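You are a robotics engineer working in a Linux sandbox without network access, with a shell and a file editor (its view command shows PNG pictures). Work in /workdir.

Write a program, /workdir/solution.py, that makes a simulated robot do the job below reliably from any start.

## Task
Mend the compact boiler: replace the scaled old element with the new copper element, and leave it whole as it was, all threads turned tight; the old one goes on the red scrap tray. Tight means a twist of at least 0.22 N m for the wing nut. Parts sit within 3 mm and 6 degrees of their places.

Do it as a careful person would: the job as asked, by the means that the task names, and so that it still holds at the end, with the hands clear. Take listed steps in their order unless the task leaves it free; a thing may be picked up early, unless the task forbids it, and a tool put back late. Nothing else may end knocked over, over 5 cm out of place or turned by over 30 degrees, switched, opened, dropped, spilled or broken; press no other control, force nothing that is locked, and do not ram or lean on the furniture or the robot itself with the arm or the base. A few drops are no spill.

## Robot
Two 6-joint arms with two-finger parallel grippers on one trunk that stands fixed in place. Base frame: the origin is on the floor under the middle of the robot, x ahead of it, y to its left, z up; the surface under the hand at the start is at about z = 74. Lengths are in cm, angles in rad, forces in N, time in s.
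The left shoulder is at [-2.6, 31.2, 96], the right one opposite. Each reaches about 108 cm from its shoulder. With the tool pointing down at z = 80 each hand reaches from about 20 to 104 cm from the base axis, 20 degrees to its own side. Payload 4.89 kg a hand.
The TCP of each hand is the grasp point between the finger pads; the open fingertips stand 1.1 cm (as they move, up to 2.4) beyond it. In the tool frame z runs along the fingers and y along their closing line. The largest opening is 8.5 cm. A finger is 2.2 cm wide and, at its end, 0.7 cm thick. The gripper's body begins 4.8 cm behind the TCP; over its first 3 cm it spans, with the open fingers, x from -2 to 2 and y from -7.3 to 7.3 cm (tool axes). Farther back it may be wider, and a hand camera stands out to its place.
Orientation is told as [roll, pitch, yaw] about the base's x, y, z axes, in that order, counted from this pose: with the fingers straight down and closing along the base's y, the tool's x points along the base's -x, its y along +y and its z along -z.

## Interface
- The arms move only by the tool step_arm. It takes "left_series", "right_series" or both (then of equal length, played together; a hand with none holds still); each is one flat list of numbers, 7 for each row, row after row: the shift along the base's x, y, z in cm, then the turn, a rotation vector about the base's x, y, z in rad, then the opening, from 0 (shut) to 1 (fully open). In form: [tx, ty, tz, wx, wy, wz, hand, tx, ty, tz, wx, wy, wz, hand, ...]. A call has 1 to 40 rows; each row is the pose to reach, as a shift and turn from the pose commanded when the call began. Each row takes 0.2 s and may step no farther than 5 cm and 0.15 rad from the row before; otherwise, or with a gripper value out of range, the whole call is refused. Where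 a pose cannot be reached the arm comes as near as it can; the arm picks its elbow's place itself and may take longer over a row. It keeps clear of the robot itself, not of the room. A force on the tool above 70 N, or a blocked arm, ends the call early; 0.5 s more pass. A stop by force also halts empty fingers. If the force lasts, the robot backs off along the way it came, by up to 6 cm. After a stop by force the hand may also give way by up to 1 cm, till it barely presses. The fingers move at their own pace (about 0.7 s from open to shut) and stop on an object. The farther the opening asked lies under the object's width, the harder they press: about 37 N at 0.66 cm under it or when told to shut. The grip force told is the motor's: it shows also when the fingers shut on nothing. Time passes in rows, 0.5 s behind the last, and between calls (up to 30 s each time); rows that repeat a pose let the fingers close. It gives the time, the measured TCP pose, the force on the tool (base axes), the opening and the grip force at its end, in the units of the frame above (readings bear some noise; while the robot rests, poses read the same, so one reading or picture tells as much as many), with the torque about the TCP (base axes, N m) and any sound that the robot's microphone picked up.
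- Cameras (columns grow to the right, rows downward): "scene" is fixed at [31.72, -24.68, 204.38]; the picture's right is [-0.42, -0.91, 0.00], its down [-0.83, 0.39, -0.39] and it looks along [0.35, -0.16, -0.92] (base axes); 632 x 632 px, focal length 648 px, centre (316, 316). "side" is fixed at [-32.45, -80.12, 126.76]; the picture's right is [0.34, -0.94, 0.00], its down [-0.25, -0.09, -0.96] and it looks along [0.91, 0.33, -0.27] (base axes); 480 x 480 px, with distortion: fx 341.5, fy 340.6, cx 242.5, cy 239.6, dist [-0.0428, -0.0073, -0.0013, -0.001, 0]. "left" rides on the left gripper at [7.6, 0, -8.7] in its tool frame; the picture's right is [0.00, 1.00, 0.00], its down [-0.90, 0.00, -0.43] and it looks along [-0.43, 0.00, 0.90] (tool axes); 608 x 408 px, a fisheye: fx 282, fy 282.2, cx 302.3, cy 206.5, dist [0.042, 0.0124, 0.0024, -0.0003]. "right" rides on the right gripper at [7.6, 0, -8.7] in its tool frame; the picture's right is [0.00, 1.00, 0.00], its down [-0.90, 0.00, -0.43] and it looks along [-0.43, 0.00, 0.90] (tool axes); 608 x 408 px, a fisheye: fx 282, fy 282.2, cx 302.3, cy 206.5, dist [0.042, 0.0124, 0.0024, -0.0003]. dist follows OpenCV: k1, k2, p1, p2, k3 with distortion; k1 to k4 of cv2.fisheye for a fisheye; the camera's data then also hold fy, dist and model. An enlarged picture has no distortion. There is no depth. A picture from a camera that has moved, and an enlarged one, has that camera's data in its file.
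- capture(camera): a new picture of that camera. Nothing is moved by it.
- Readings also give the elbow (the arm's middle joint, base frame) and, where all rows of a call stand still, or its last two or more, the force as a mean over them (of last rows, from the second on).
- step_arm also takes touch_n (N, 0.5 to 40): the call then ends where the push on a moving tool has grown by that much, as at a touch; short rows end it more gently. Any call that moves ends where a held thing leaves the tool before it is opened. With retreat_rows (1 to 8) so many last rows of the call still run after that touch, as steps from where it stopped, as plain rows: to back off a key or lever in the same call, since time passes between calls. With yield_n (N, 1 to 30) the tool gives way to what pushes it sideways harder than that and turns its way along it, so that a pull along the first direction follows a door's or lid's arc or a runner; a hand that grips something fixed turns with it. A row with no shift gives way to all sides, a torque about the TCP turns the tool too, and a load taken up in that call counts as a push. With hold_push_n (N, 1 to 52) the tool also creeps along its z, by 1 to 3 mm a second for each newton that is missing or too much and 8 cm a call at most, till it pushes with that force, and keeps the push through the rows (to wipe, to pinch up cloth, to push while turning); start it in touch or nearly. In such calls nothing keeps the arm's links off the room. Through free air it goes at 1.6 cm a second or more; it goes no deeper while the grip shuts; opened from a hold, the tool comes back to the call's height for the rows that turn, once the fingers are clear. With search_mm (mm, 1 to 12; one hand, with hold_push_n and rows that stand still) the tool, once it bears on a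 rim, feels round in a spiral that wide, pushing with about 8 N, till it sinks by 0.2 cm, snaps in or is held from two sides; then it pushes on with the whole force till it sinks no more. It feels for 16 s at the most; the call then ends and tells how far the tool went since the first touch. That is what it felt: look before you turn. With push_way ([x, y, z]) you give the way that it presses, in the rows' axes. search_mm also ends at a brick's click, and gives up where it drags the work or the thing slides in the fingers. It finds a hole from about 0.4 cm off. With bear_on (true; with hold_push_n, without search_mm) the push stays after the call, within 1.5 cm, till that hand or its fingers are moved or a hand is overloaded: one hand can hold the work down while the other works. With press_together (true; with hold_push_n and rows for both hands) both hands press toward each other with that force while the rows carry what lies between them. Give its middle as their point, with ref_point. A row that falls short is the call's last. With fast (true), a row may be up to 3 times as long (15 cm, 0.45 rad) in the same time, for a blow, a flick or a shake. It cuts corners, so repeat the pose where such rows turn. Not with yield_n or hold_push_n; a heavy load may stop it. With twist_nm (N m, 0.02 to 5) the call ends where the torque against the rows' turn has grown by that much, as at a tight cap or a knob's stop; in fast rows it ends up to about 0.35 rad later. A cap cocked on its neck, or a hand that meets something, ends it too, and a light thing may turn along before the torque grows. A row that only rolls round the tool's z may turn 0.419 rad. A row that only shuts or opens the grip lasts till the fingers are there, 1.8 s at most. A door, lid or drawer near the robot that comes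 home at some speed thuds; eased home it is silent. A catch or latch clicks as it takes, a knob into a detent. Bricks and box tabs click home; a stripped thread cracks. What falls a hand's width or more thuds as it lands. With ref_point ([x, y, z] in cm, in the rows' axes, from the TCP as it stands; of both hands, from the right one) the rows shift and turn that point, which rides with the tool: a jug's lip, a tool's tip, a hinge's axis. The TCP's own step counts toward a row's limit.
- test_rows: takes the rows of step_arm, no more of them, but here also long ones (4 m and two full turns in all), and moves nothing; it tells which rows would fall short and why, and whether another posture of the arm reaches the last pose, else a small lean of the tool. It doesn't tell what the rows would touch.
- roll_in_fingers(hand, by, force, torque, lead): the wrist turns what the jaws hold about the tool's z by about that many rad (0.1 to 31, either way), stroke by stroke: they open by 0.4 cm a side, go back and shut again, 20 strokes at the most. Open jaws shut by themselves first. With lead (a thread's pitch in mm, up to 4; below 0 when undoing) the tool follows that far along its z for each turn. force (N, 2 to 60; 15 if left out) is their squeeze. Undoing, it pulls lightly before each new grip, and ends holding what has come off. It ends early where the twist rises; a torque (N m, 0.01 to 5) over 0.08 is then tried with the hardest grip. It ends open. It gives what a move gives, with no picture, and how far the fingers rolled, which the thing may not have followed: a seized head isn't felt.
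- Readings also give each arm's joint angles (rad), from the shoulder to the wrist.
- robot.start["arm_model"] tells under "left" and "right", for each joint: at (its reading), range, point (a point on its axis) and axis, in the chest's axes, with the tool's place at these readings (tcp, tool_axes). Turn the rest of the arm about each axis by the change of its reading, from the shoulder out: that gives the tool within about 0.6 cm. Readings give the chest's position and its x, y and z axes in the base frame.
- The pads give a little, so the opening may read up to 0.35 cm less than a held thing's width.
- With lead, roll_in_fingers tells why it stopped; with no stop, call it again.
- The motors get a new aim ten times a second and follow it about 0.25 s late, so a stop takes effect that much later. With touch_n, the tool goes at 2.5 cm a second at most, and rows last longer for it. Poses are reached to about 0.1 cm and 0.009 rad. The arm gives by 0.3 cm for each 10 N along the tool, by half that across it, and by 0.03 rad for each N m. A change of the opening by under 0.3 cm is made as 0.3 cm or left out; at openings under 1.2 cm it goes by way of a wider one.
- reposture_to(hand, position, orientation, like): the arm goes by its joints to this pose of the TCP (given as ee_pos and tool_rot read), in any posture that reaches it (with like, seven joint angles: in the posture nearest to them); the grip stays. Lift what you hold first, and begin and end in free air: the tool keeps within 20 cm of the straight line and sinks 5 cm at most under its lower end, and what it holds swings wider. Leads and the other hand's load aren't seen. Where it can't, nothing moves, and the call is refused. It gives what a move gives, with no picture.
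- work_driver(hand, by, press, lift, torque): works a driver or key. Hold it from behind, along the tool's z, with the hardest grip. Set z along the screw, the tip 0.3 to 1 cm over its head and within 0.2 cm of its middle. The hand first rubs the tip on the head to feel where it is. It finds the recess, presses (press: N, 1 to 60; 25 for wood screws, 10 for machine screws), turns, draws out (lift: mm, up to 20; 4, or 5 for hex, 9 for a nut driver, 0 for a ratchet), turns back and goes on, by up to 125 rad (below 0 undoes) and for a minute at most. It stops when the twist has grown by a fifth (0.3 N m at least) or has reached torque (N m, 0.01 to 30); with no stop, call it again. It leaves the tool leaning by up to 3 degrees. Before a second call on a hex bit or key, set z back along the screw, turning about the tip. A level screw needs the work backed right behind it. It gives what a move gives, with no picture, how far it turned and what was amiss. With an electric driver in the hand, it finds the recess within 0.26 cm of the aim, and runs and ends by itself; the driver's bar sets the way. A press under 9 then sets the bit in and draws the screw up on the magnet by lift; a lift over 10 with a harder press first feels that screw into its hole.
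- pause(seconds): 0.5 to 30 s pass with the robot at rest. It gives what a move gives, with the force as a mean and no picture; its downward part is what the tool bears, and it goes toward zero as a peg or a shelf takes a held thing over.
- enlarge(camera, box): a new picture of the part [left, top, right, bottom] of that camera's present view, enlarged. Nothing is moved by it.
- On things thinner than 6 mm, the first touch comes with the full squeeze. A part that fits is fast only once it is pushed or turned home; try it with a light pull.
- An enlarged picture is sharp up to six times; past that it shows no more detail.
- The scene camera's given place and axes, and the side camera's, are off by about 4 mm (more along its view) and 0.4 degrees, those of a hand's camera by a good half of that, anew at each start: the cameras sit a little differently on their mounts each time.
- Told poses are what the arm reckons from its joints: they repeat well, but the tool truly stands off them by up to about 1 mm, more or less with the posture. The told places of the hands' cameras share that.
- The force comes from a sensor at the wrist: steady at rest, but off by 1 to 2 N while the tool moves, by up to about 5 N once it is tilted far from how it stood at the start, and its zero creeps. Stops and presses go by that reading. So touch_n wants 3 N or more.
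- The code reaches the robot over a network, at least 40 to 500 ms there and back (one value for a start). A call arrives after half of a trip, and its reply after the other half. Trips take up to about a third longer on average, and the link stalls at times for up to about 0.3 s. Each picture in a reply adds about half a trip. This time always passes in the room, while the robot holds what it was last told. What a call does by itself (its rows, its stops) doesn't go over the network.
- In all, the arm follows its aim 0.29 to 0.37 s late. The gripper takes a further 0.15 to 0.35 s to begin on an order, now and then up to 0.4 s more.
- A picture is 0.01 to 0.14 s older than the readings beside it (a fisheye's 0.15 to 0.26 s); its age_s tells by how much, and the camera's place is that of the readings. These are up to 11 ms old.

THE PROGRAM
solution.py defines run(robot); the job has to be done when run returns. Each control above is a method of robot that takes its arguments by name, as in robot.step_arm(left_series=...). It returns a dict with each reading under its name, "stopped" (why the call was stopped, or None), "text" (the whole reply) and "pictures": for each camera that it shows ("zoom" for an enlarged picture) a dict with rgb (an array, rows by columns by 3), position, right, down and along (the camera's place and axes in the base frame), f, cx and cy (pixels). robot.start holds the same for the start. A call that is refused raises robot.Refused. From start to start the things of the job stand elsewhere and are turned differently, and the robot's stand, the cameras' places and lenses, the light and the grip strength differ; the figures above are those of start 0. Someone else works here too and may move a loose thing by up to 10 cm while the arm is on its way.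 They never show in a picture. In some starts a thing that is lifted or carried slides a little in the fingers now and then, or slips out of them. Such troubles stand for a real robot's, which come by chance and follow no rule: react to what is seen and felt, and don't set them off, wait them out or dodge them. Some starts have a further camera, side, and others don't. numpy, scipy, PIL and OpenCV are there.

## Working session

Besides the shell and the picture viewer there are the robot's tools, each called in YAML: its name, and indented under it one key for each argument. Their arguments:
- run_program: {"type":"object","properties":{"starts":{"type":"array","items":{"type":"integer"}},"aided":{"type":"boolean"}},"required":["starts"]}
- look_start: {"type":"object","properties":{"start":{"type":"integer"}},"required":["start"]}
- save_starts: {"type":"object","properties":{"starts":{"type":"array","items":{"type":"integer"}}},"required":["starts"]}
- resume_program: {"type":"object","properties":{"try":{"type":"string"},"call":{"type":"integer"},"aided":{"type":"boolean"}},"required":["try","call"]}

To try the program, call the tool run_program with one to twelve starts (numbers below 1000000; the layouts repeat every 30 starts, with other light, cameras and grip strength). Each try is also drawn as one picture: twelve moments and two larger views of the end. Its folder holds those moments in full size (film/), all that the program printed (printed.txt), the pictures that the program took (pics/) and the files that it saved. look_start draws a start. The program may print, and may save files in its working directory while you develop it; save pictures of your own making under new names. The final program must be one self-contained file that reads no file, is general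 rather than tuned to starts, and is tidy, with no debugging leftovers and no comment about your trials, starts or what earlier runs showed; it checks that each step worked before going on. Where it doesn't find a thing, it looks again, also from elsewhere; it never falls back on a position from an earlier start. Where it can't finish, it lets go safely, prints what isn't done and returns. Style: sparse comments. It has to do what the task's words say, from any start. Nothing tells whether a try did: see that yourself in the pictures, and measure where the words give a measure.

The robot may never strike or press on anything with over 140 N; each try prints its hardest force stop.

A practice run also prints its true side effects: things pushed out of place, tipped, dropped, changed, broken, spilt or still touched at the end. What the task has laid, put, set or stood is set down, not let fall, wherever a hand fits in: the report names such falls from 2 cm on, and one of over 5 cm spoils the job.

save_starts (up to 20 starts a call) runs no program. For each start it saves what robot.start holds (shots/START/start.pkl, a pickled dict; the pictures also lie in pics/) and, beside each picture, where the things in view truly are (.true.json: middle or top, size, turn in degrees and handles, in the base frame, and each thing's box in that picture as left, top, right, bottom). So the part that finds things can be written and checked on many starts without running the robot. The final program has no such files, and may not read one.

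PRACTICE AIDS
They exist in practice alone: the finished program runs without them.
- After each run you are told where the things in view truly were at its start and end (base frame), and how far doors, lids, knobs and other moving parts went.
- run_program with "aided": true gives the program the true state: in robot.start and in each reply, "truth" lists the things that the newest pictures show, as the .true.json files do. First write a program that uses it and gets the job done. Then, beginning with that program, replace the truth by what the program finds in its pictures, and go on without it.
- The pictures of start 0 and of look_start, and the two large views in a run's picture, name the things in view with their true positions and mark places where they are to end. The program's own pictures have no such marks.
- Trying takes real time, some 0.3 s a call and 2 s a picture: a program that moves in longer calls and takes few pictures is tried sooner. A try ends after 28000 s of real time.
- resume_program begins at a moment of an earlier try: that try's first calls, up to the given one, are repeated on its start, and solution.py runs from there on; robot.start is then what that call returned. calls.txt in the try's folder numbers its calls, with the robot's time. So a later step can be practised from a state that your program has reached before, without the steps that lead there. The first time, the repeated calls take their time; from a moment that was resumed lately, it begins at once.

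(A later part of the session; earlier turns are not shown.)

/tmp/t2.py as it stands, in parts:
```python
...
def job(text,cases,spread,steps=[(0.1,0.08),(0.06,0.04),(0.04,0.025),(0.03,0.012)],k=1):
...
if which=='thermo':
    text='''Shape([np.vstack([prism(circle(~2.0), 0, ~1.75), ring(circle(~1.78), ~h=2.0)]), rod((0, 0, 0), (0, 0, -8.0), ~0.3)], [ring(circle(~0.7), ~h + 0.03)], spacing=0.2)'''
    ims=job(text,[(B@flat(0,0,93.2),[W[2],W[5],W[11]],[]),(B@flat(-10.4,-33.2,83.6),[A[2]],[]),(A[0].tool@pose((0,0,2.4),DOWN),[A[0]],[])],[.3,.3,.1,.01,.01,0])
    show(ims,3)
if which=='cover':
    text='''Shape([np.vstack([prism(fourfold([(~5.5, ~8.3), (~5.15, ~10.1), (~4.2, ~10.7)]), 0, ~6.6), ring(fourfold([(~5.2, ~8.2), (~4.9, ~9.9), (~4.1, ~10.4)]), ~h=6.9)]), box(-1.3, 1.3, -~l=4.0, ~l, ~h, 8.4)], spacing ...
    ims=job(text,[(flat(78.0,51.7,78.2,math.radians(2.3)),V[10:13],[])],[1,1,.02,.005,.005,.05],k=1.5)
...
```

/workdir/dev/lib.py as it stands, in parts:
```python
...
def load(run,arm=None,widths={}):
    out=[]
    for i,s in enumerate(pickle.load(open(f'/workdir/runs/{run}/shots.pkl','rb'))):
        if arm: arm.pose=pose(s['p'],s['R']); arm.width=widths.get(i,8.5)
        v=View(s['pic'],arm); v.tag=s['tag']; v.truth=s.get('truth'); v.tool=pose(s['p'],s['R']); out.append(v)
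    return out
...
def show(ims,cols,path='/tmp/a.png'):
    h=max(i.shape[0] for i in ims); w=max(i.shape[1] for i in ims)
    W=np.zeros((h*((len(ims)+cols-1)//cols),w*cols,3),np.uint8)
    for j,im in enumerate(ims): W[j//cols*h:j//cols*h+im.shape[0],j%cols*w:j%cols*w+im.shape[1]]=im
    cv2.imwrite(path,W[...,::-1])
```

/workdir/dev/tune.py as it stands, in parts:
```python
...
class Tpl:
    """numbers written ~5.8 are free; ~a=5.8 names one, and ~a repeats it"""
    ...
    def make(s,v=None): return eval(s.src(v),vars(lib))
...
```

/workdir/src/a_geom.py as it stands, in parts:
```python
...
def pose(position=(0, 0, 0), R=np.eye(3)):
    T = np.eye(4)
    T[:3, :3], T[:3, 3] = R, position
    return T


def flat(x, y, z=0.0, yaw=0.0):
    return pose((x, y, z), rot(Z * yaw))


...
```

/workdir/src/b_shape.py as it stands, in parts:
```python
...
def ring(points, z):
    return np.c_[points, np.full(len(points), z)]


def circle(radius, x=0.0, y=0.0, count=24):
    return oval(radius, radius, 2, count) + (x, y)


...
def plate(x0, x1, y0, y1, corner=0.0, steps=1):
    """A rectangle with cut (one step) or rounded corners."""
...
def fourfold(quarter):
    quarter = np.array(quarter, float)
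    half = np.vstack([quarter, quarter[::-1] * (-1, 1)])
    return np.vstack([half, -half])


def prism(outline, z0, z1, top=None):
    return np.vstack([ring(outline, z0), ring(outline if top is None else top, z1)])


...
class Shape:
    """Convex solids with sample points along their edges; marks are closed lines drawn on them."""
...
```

View /tmp/e.png

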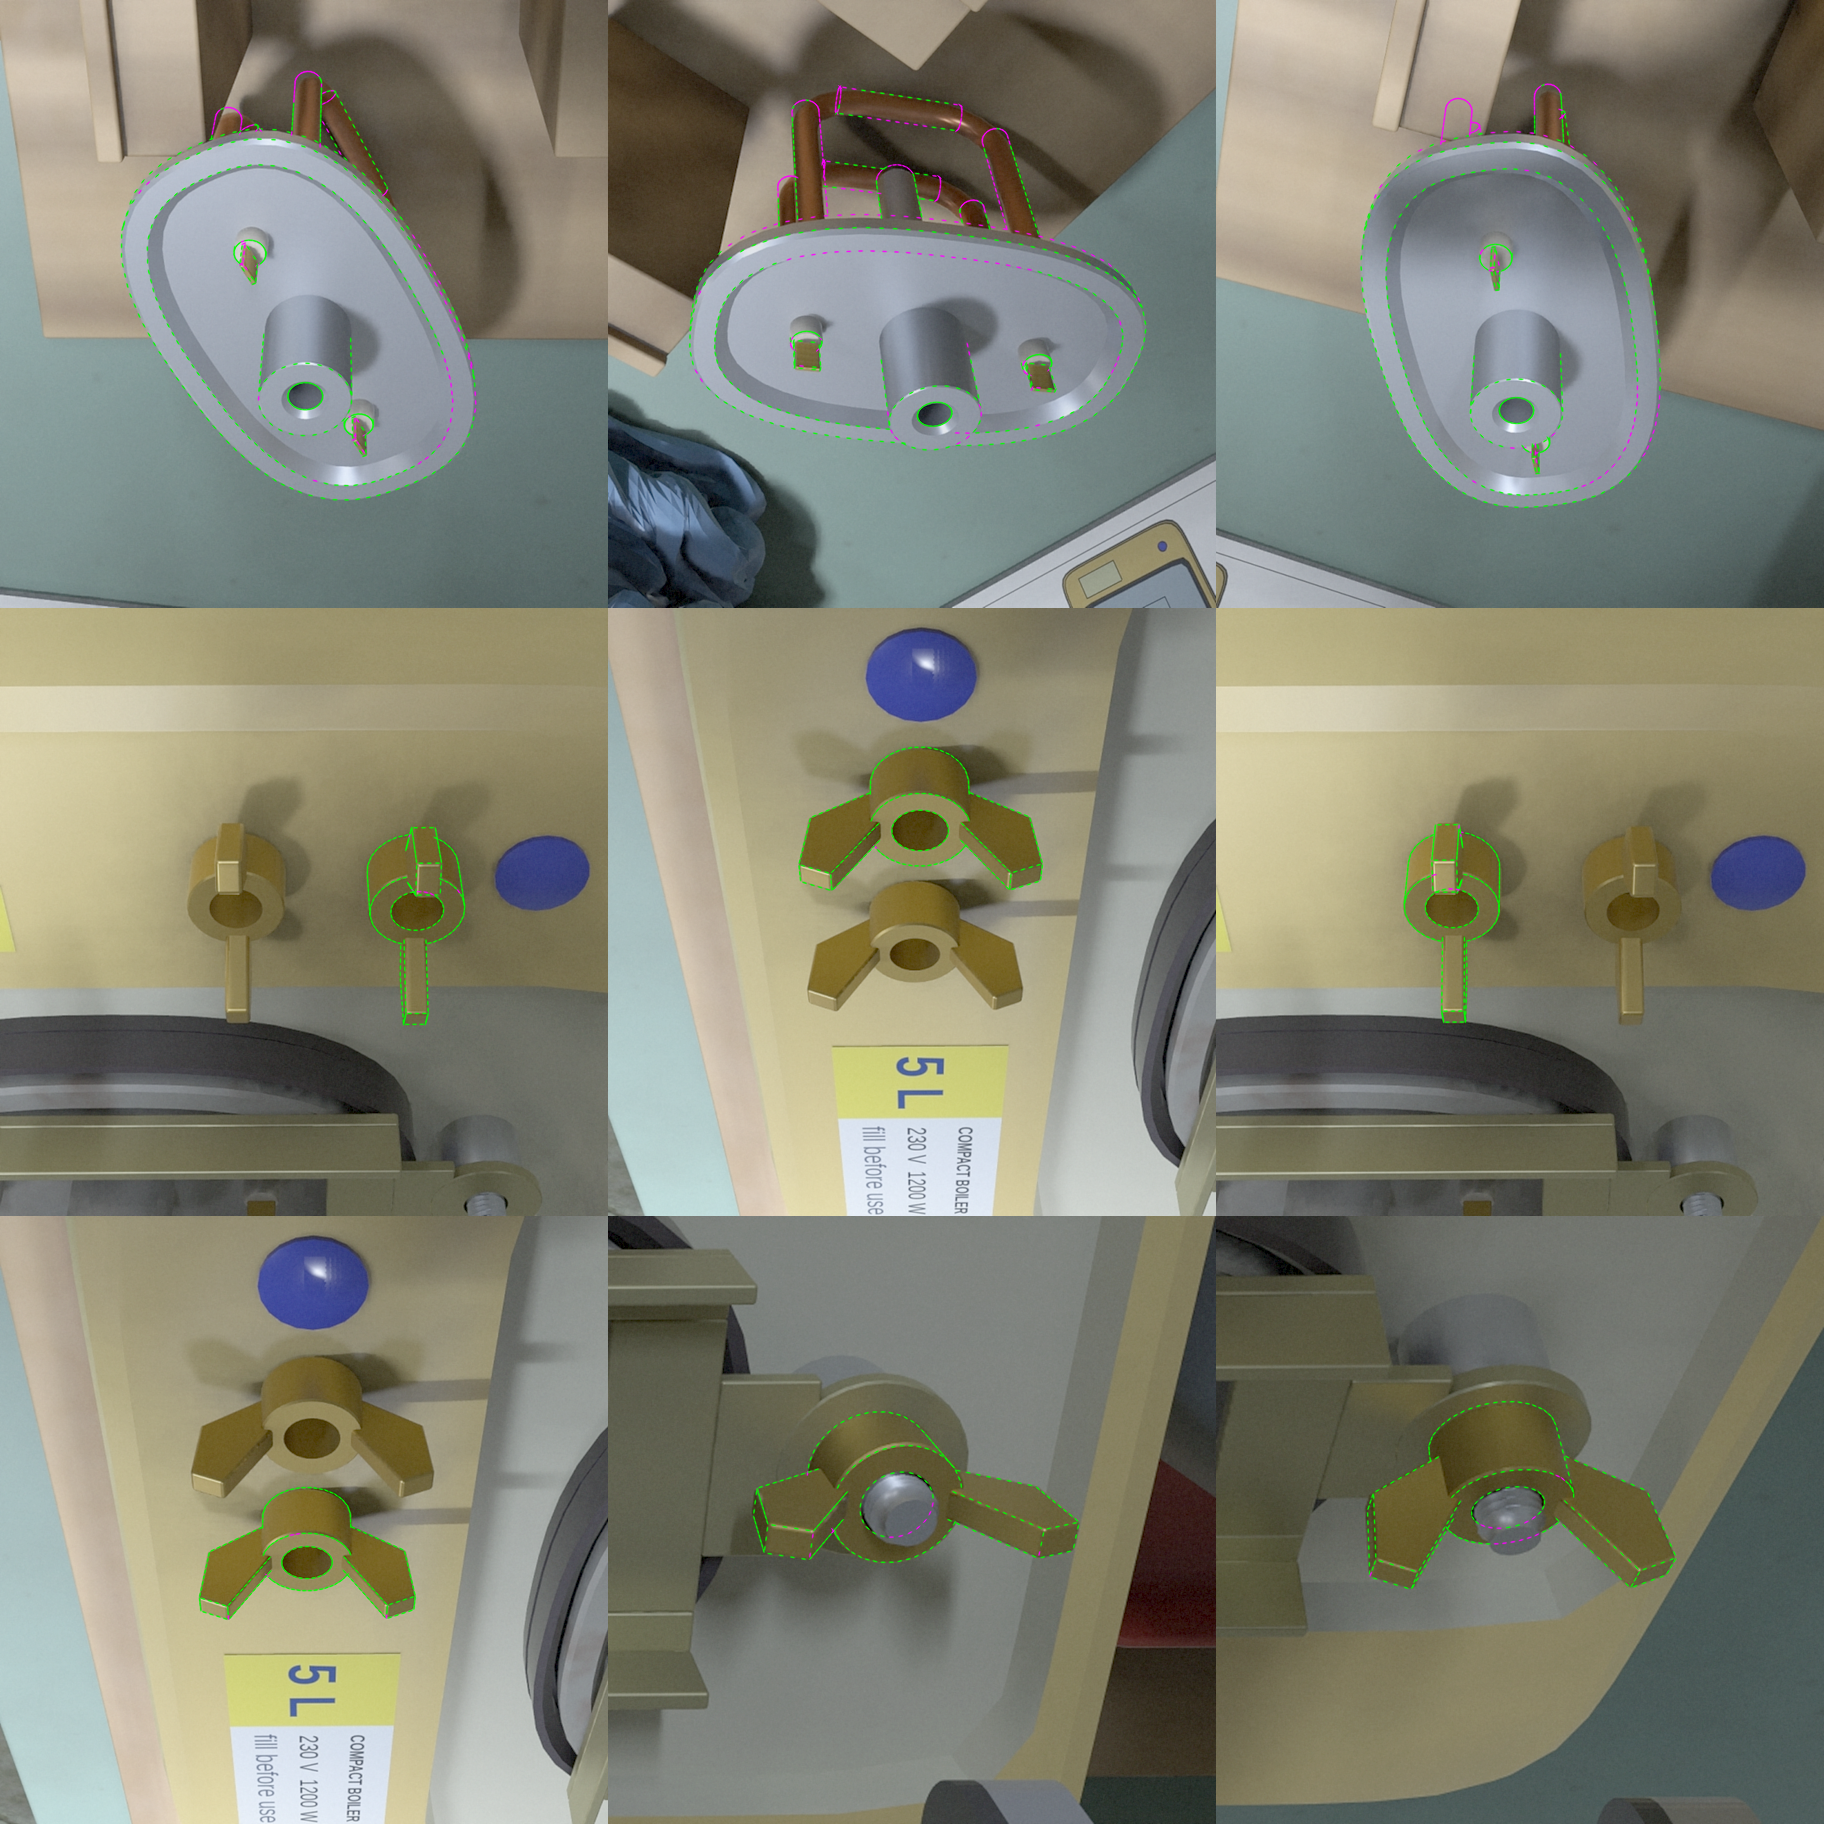

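View /tmp/f.png

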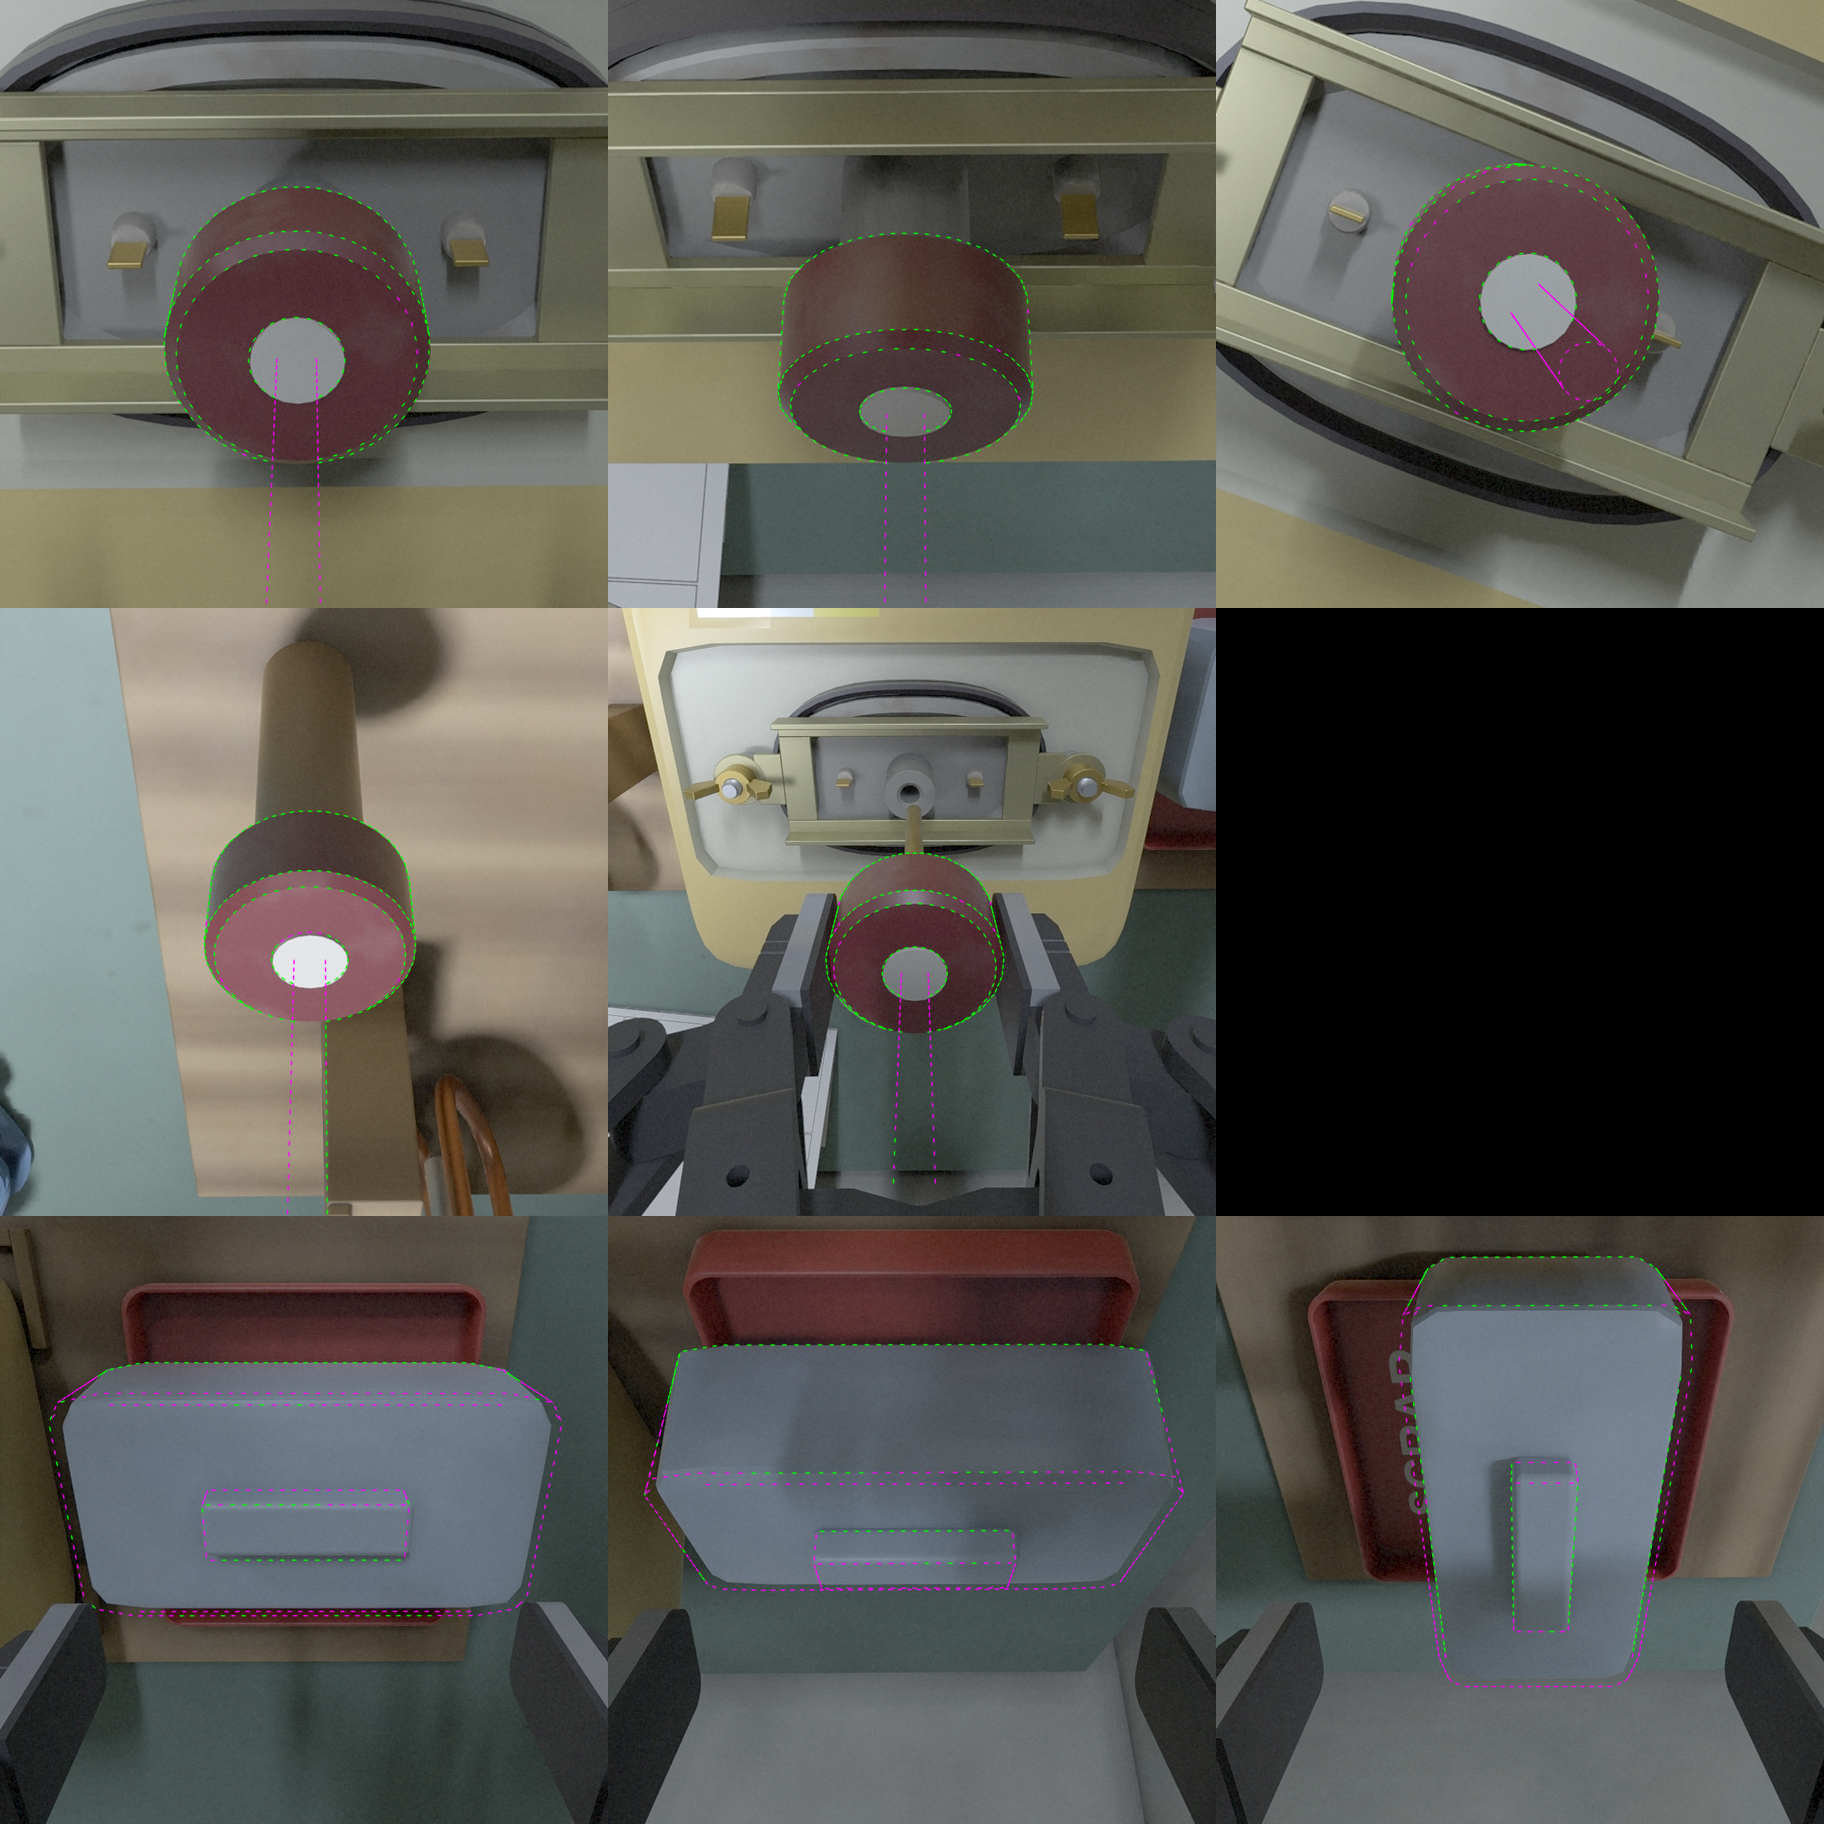

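```bash
cd /workdir; python3 - <<'E'
s=open('/tmp/t2.py').read()
s=s.replace("rod((0, 0, 0), (0, 0, -8.0), ~0.3)]","prism(circle(~0.3), ~-8.0, 0)]").replace("ims=job(text,[(B@flat(0,0,93.2),[W[2],W[5],W[11]],[]),(B@flat(-10.4,-33.2,83.6),[A[2]],[]),","ims=job(text,[(B@flat(0,0,93.2),[W[2],W[5],W[11]],[(Shape([box(-9,9,-9,9,70,90.8),prism(circle(1.1),90,93.2)]),B)]),(A[1].tool@pose((0,0,2.4),DOWN),[A[1]],[]),")
a=s.index("    text='''Shape([np.vstack([prism(fourfold"); 
s=s[:a]+"""    text='''Shape([prism(fourfold([(~5.48, ~8.2), (~5.1, ~10.1), (~4.2, ~10.65)]), 0, ~h=6.85, fourfold([(~5.05, ~7.9), (~4.7, ~9.7), (~3.9, ~10.2)])), box(-1.3, 1.3, -~l=4.24, ~l, ~h, ~8.3)], spacing=0.5)'''
    ims=job(text,[(flat(78.0,51.7,78.2,math.radians(2.3)),V[10:13],[])],[1,1,.02,.005,.005,.05],k=1.5)
    cov=(Tpl(text).make(),B@flat(-0.99,26.5,78.25))
    text='''Shape([prism(plate(-~a=10.0, ~a, -~b=9.0, ~b, ~1.2, 4), 0, ~h=3.0)], [ring(plate(-~c=9.6, ~c, -~d=8.6, ~d, ~0.9, 4), ~h)], spacing=0.6)'''
    ims+=job(text,[(B@flat(0,26.5,75.2),V[10:13],[cov])],[1,1,0,0,0,.05],k=1.5)
    C=load('005_start8',arm)
    text='''Shape([prism(circle(~1.0, ~x=-10.3, ~y=-33.1), 75.2, ~h=83.6), box(~x0=-0.5, ~x1=5.0, ~a=-34.5, ~b=-31.8, 75.2, ~z=84.6), box(~x0, ~x1, ~c=-24.2, ~d=-21.5, 75.2, ~z),
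    box(~x0, ~x1, ~a, ~a + 0.5, ~z, 85.4), box(~x0, ~x1, ~d - 0.5, ~d, ~z, 85.4), box(~-17.7, ~15.3, ~-38, 38, 74, 75.2)], [ring(circle(~0.5, ~x, ~y), ~h - 0.2)], spacing=0.4)'''
    ims+=job(text,[(B,[C[0],C[2],V[1]],[])],[0.001,0.001,0,0,0,0],steps=[(.3,.3),(.2,.2),(.1,.1),(.06,.05),(.04,.03)])
    show(ims,3)
"""
open('/tmp/t2.py','w').write(s)
E
python3 /tmp/t2.py thermo; python3 /tmp/t2.py cover
```

```text
soft 0.1 score 0.8636195117020085 804.9147994657748
soft 0.06 score 0.837317436340244 808.4216888764186
soft 0.04 score 0.794020839197064 814.2768564615615
soft 0.03 score 0.7546521067362781 814.8716724392061
[-0.032 -0.079 93.331] -0.0006764371863297097 0.4513739659020651 0.781825209083528
[-10.38  -33.066  92.436] 0.1507936183142968 0.7392477133793156 0.8330457798767427
[ -0.006   0.052 102.618] 0.03610956149030628 0.6394523704193809 0.6856715687937255
Shape([np.vstack([prism(circle(2.0), 0, 1.74), ring(circle(1.8), 1.95)]), prism(circle(0.3), -7.89, 0)], [ring(circle(0.72), 1.95 + 0.03)], spacing=0.2)
soft 0.15000000000000002 score 0.6875055065040026 744.8565705359068
soft 0.09 score 0.6355596976805973 731.1201562419393
soft 0.06 score 0.5760943472967089 731.6765374061317
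soft 0.045 score 0.5458760127082389 732.083601386064
[-1.047 26.525 78.156] 0.08732937084871306 0.8018106243692131 0.5259255257464903
Shape([prism(fourfold([(5.33, 8.12), (5.1, 10.18), (4.16, 10.56)]), 0, 6.65, fourfold([(5.11, 7.86), (4.81, 9.9), (4.02, 10.22)])), box(-1.3, 1.3, -4.33, 4.33, 6.65, 8.32)], spacing=0.5)
soft 0.15000000000000002 score 0.8046582518591174 481.0517976383902
soft 0.09 score 0.7054481649239359 480.9815148825777
soft 0.06 score 0.6112698952954689 481.02918199240264
soft 0.045 score 0.599625613082991 480.9781923667814
[-0.068 26.442 75.2  ] -0.02484453442533438 0.0 0.5922493592183375
Shape([prism(plate(-9.98, 9.98, -8.98, 8.98, 1.15, 4), 0, 2.97)], [ring(plate(-9.72, 9.72, -8.7, 8.7, 0.95, 4), 2.97)], spacing=0.6)
soft 0.3 score 0.5129062733322735 1465.7801957646575
soft 0.2 score 0.4894827493365024 1453.2205359146187
soft 0.1 score 0.4124613063806115 1448.2521950844232
soft 0.06 score 0.36525145078333743 1457.5316648047433
soft 0.04 score 0.3459998467697595 1455.0754364887398
[-0.001 -0.     0.   ] -9.117539078497363e-13 0.0 0.33807240500973357
Shape([prism(circle(1.19, -10.2, -33.09), 75.2, 83.58), box(-0.29, 4.42, -33.97, -32.28, 75.2, 84.9), box(-0.29, 4.42, -24.13, -22.06, 75.2, 84.9),
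    box(-0.29, 4.42, -33.97, -33.97 + 0.5, 84.9, 85.4), box(-0.29, 4.42, -22.06 - 0.5, -22.06, 84.9, 85.4), box(-17.7, 15.33, -38.05, 38, 74, 75.2)], [ring(circle(0.96, -10.2, -33.09), 83.58 - 0.2)], spacing=0.4)
```

View /tmp/a.png

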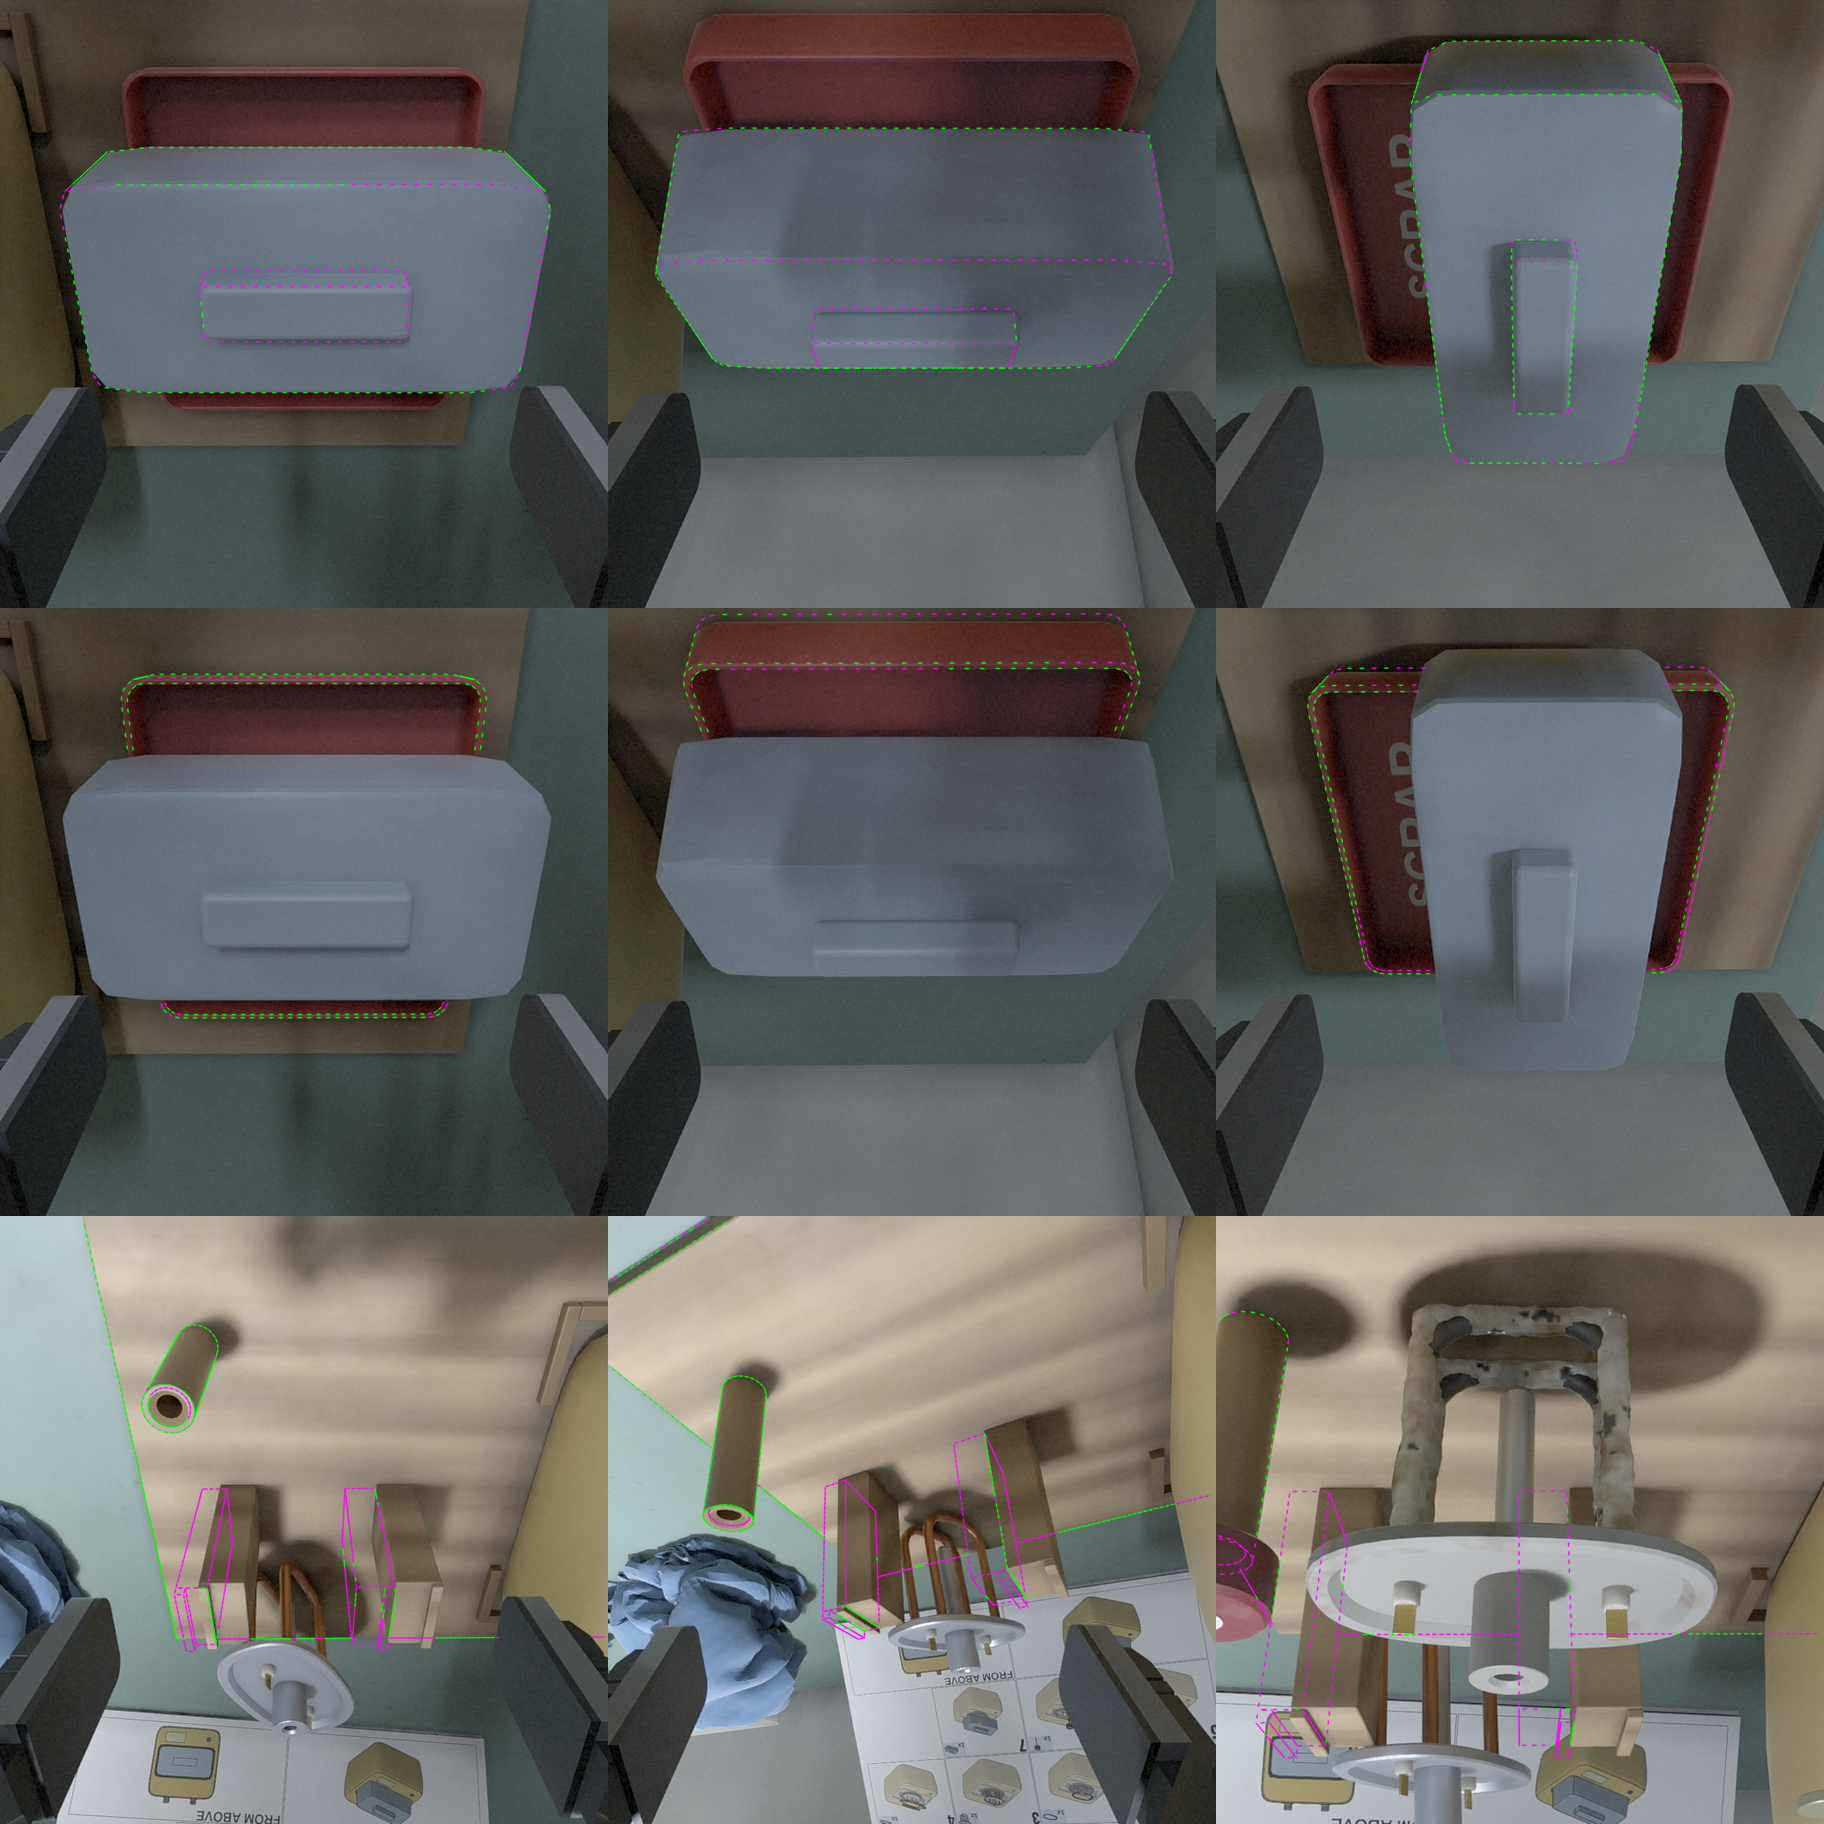

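```bash
cd /workdir; python3 - <<'E'
s=open('/tmp/t2.py').read()
s=s.replace("~a=-34.5, ~b=-31.8","~a=-32.3, ~b=-29.8").replace("~c=-24.2, ~d=-21.5","~c=-22.1, ~d=-19.6").replace("circle(~1.0, ~x=-10.3","circle(~1.2, ~x=-10.2").replace("circle(~0.5, ~x, ~y), ~h - 0.2","circle(0.6, ~x, ~y), ~h - 0.25")
s=s.replace("(.3,.3),(.2,.2),(.1,.1)","(.2,.15),(.1,.1)")
s=s.replace("prism(plate(-~a=10.0, ~a, -~b=9.0, ~b, ~1.2, 4), 0, ~h=3.0)]","prism(plate(-~e=9.6, ~e, -~f=8.6, ~f, 1.0, 4), 0, ~h=3.0, plate(-~a=10.0, ~a, -~b=9.0, ~b, ~1.2, 4))]")
s=s.replace("prism(fourfold([(~5.48, ~8.2), (~5.1, ~10.1), (~4.2, ~10.65)]), 0, ~h=6.85, fourfold([(~5.05, ~7.9), (~4.7, ~9.7), (~3.9, ~10.2)])), box(-1.3, 1.3, -~l=4.24, ~l, ~h, ~8.3)","prism(fourfold([(~5.45, ~8.2), (~5.1, ~10.15), (~4.2, ~10.65)]), 0, ~h=6.8, fourfold([(~5.0, ~7.85), (~4.75, ~9.85), (~3.95, ~10.2)])), box(-~w=1.25, ~w, -~l=4.24, ~l, ~h, ~8.3)").replace("[1,1,.02,.005,.005,.05],k=1.5","[1,1,0,0,0,.05],k=1.5")
open('/tmp/t2.py','w').write(s)
E
python3 /tmp/t2.py cover
```

```text
soft 0.15000000000000002 score 0.7219852541081011 759.9703087321884
soft 0.09 score 0.6784074612973983 762.4914528139211
soft 0.06 score 0.6313467052835091 761.285863159185
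soft 0.045 score 0.6091003984783031 760.3836268551339
[-0.987 26.539 78.2  ] 0.00520843570156491 0.0 0.5819537977479463
Shape([prism(fourfold([(5.41, 8.03), (5.1, 10.17), (4.29, 10.61)]), 0, 6.56, fourfold([(5.11, 7.7), (4.82, 9.95), (3.82, 10.27)])), box(-1.13, 1.13, -4.36, 4.36, 6.56, 8.35)], spacing=0.5)
soft 0.15000000000000002 score 0.8134302805030769 441.3039480414998
soft 0.09 score 0.7334610917973245 444.37145077793497
soft 0.06 score 0.6609974823492558 444.27196011489195
soft 0.045 score 0.6518410602569107 443.05569052678266
[-0.099 26.433 75.2  ] -0.015776863806806114 0.0 0.6382585425588938
Shape([prism(plate(-9.59, 9.59, -8.83, 8.83, 1.0, 4), 0, 3.02, plate(-10.0, 10.0, -8.95, 8.95, 1.06, 4))], [ring(plate(-9.71, 9.71, -8.69, 8.69, 0.98, 4), 3.02)], spacing=0.6)
soft 0.2 score 0.7273099156083866 1553.2313934755948
soft 0.1 score 0.688905530846957 1551.3652419137443
soft 0.06 score 0.6372813396414324 1546.745999699006
soft 0.04 score 0.611038062083817 1546.113800083173
[-0. -0.  0.] -3.064470386171776e-13 0.0 0.574406463036985
Shape([prism(circle(1.19, -10.2, -33.08), 75.2, 83.57), box(-0.72, 4.67, -32.63, -30.13, 75.2, 84.93), box(-0.72, 4.67, -21.96, -19.56, 75.2, 84.93),
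    box(-0.72, 4.67, -32.63, -32.63 + 0.5, 84.93, 85.4), box(-0.72, 4.67, -19.56 - 0.5, -19.56, 84.93, 85.4), box(-17.69, 15.26, -38.05, 38, 74, 75.2)], [ring(circle(0.6, -10.2, -33.08), 83.57 - 0.25)], spacing=0.4)
```

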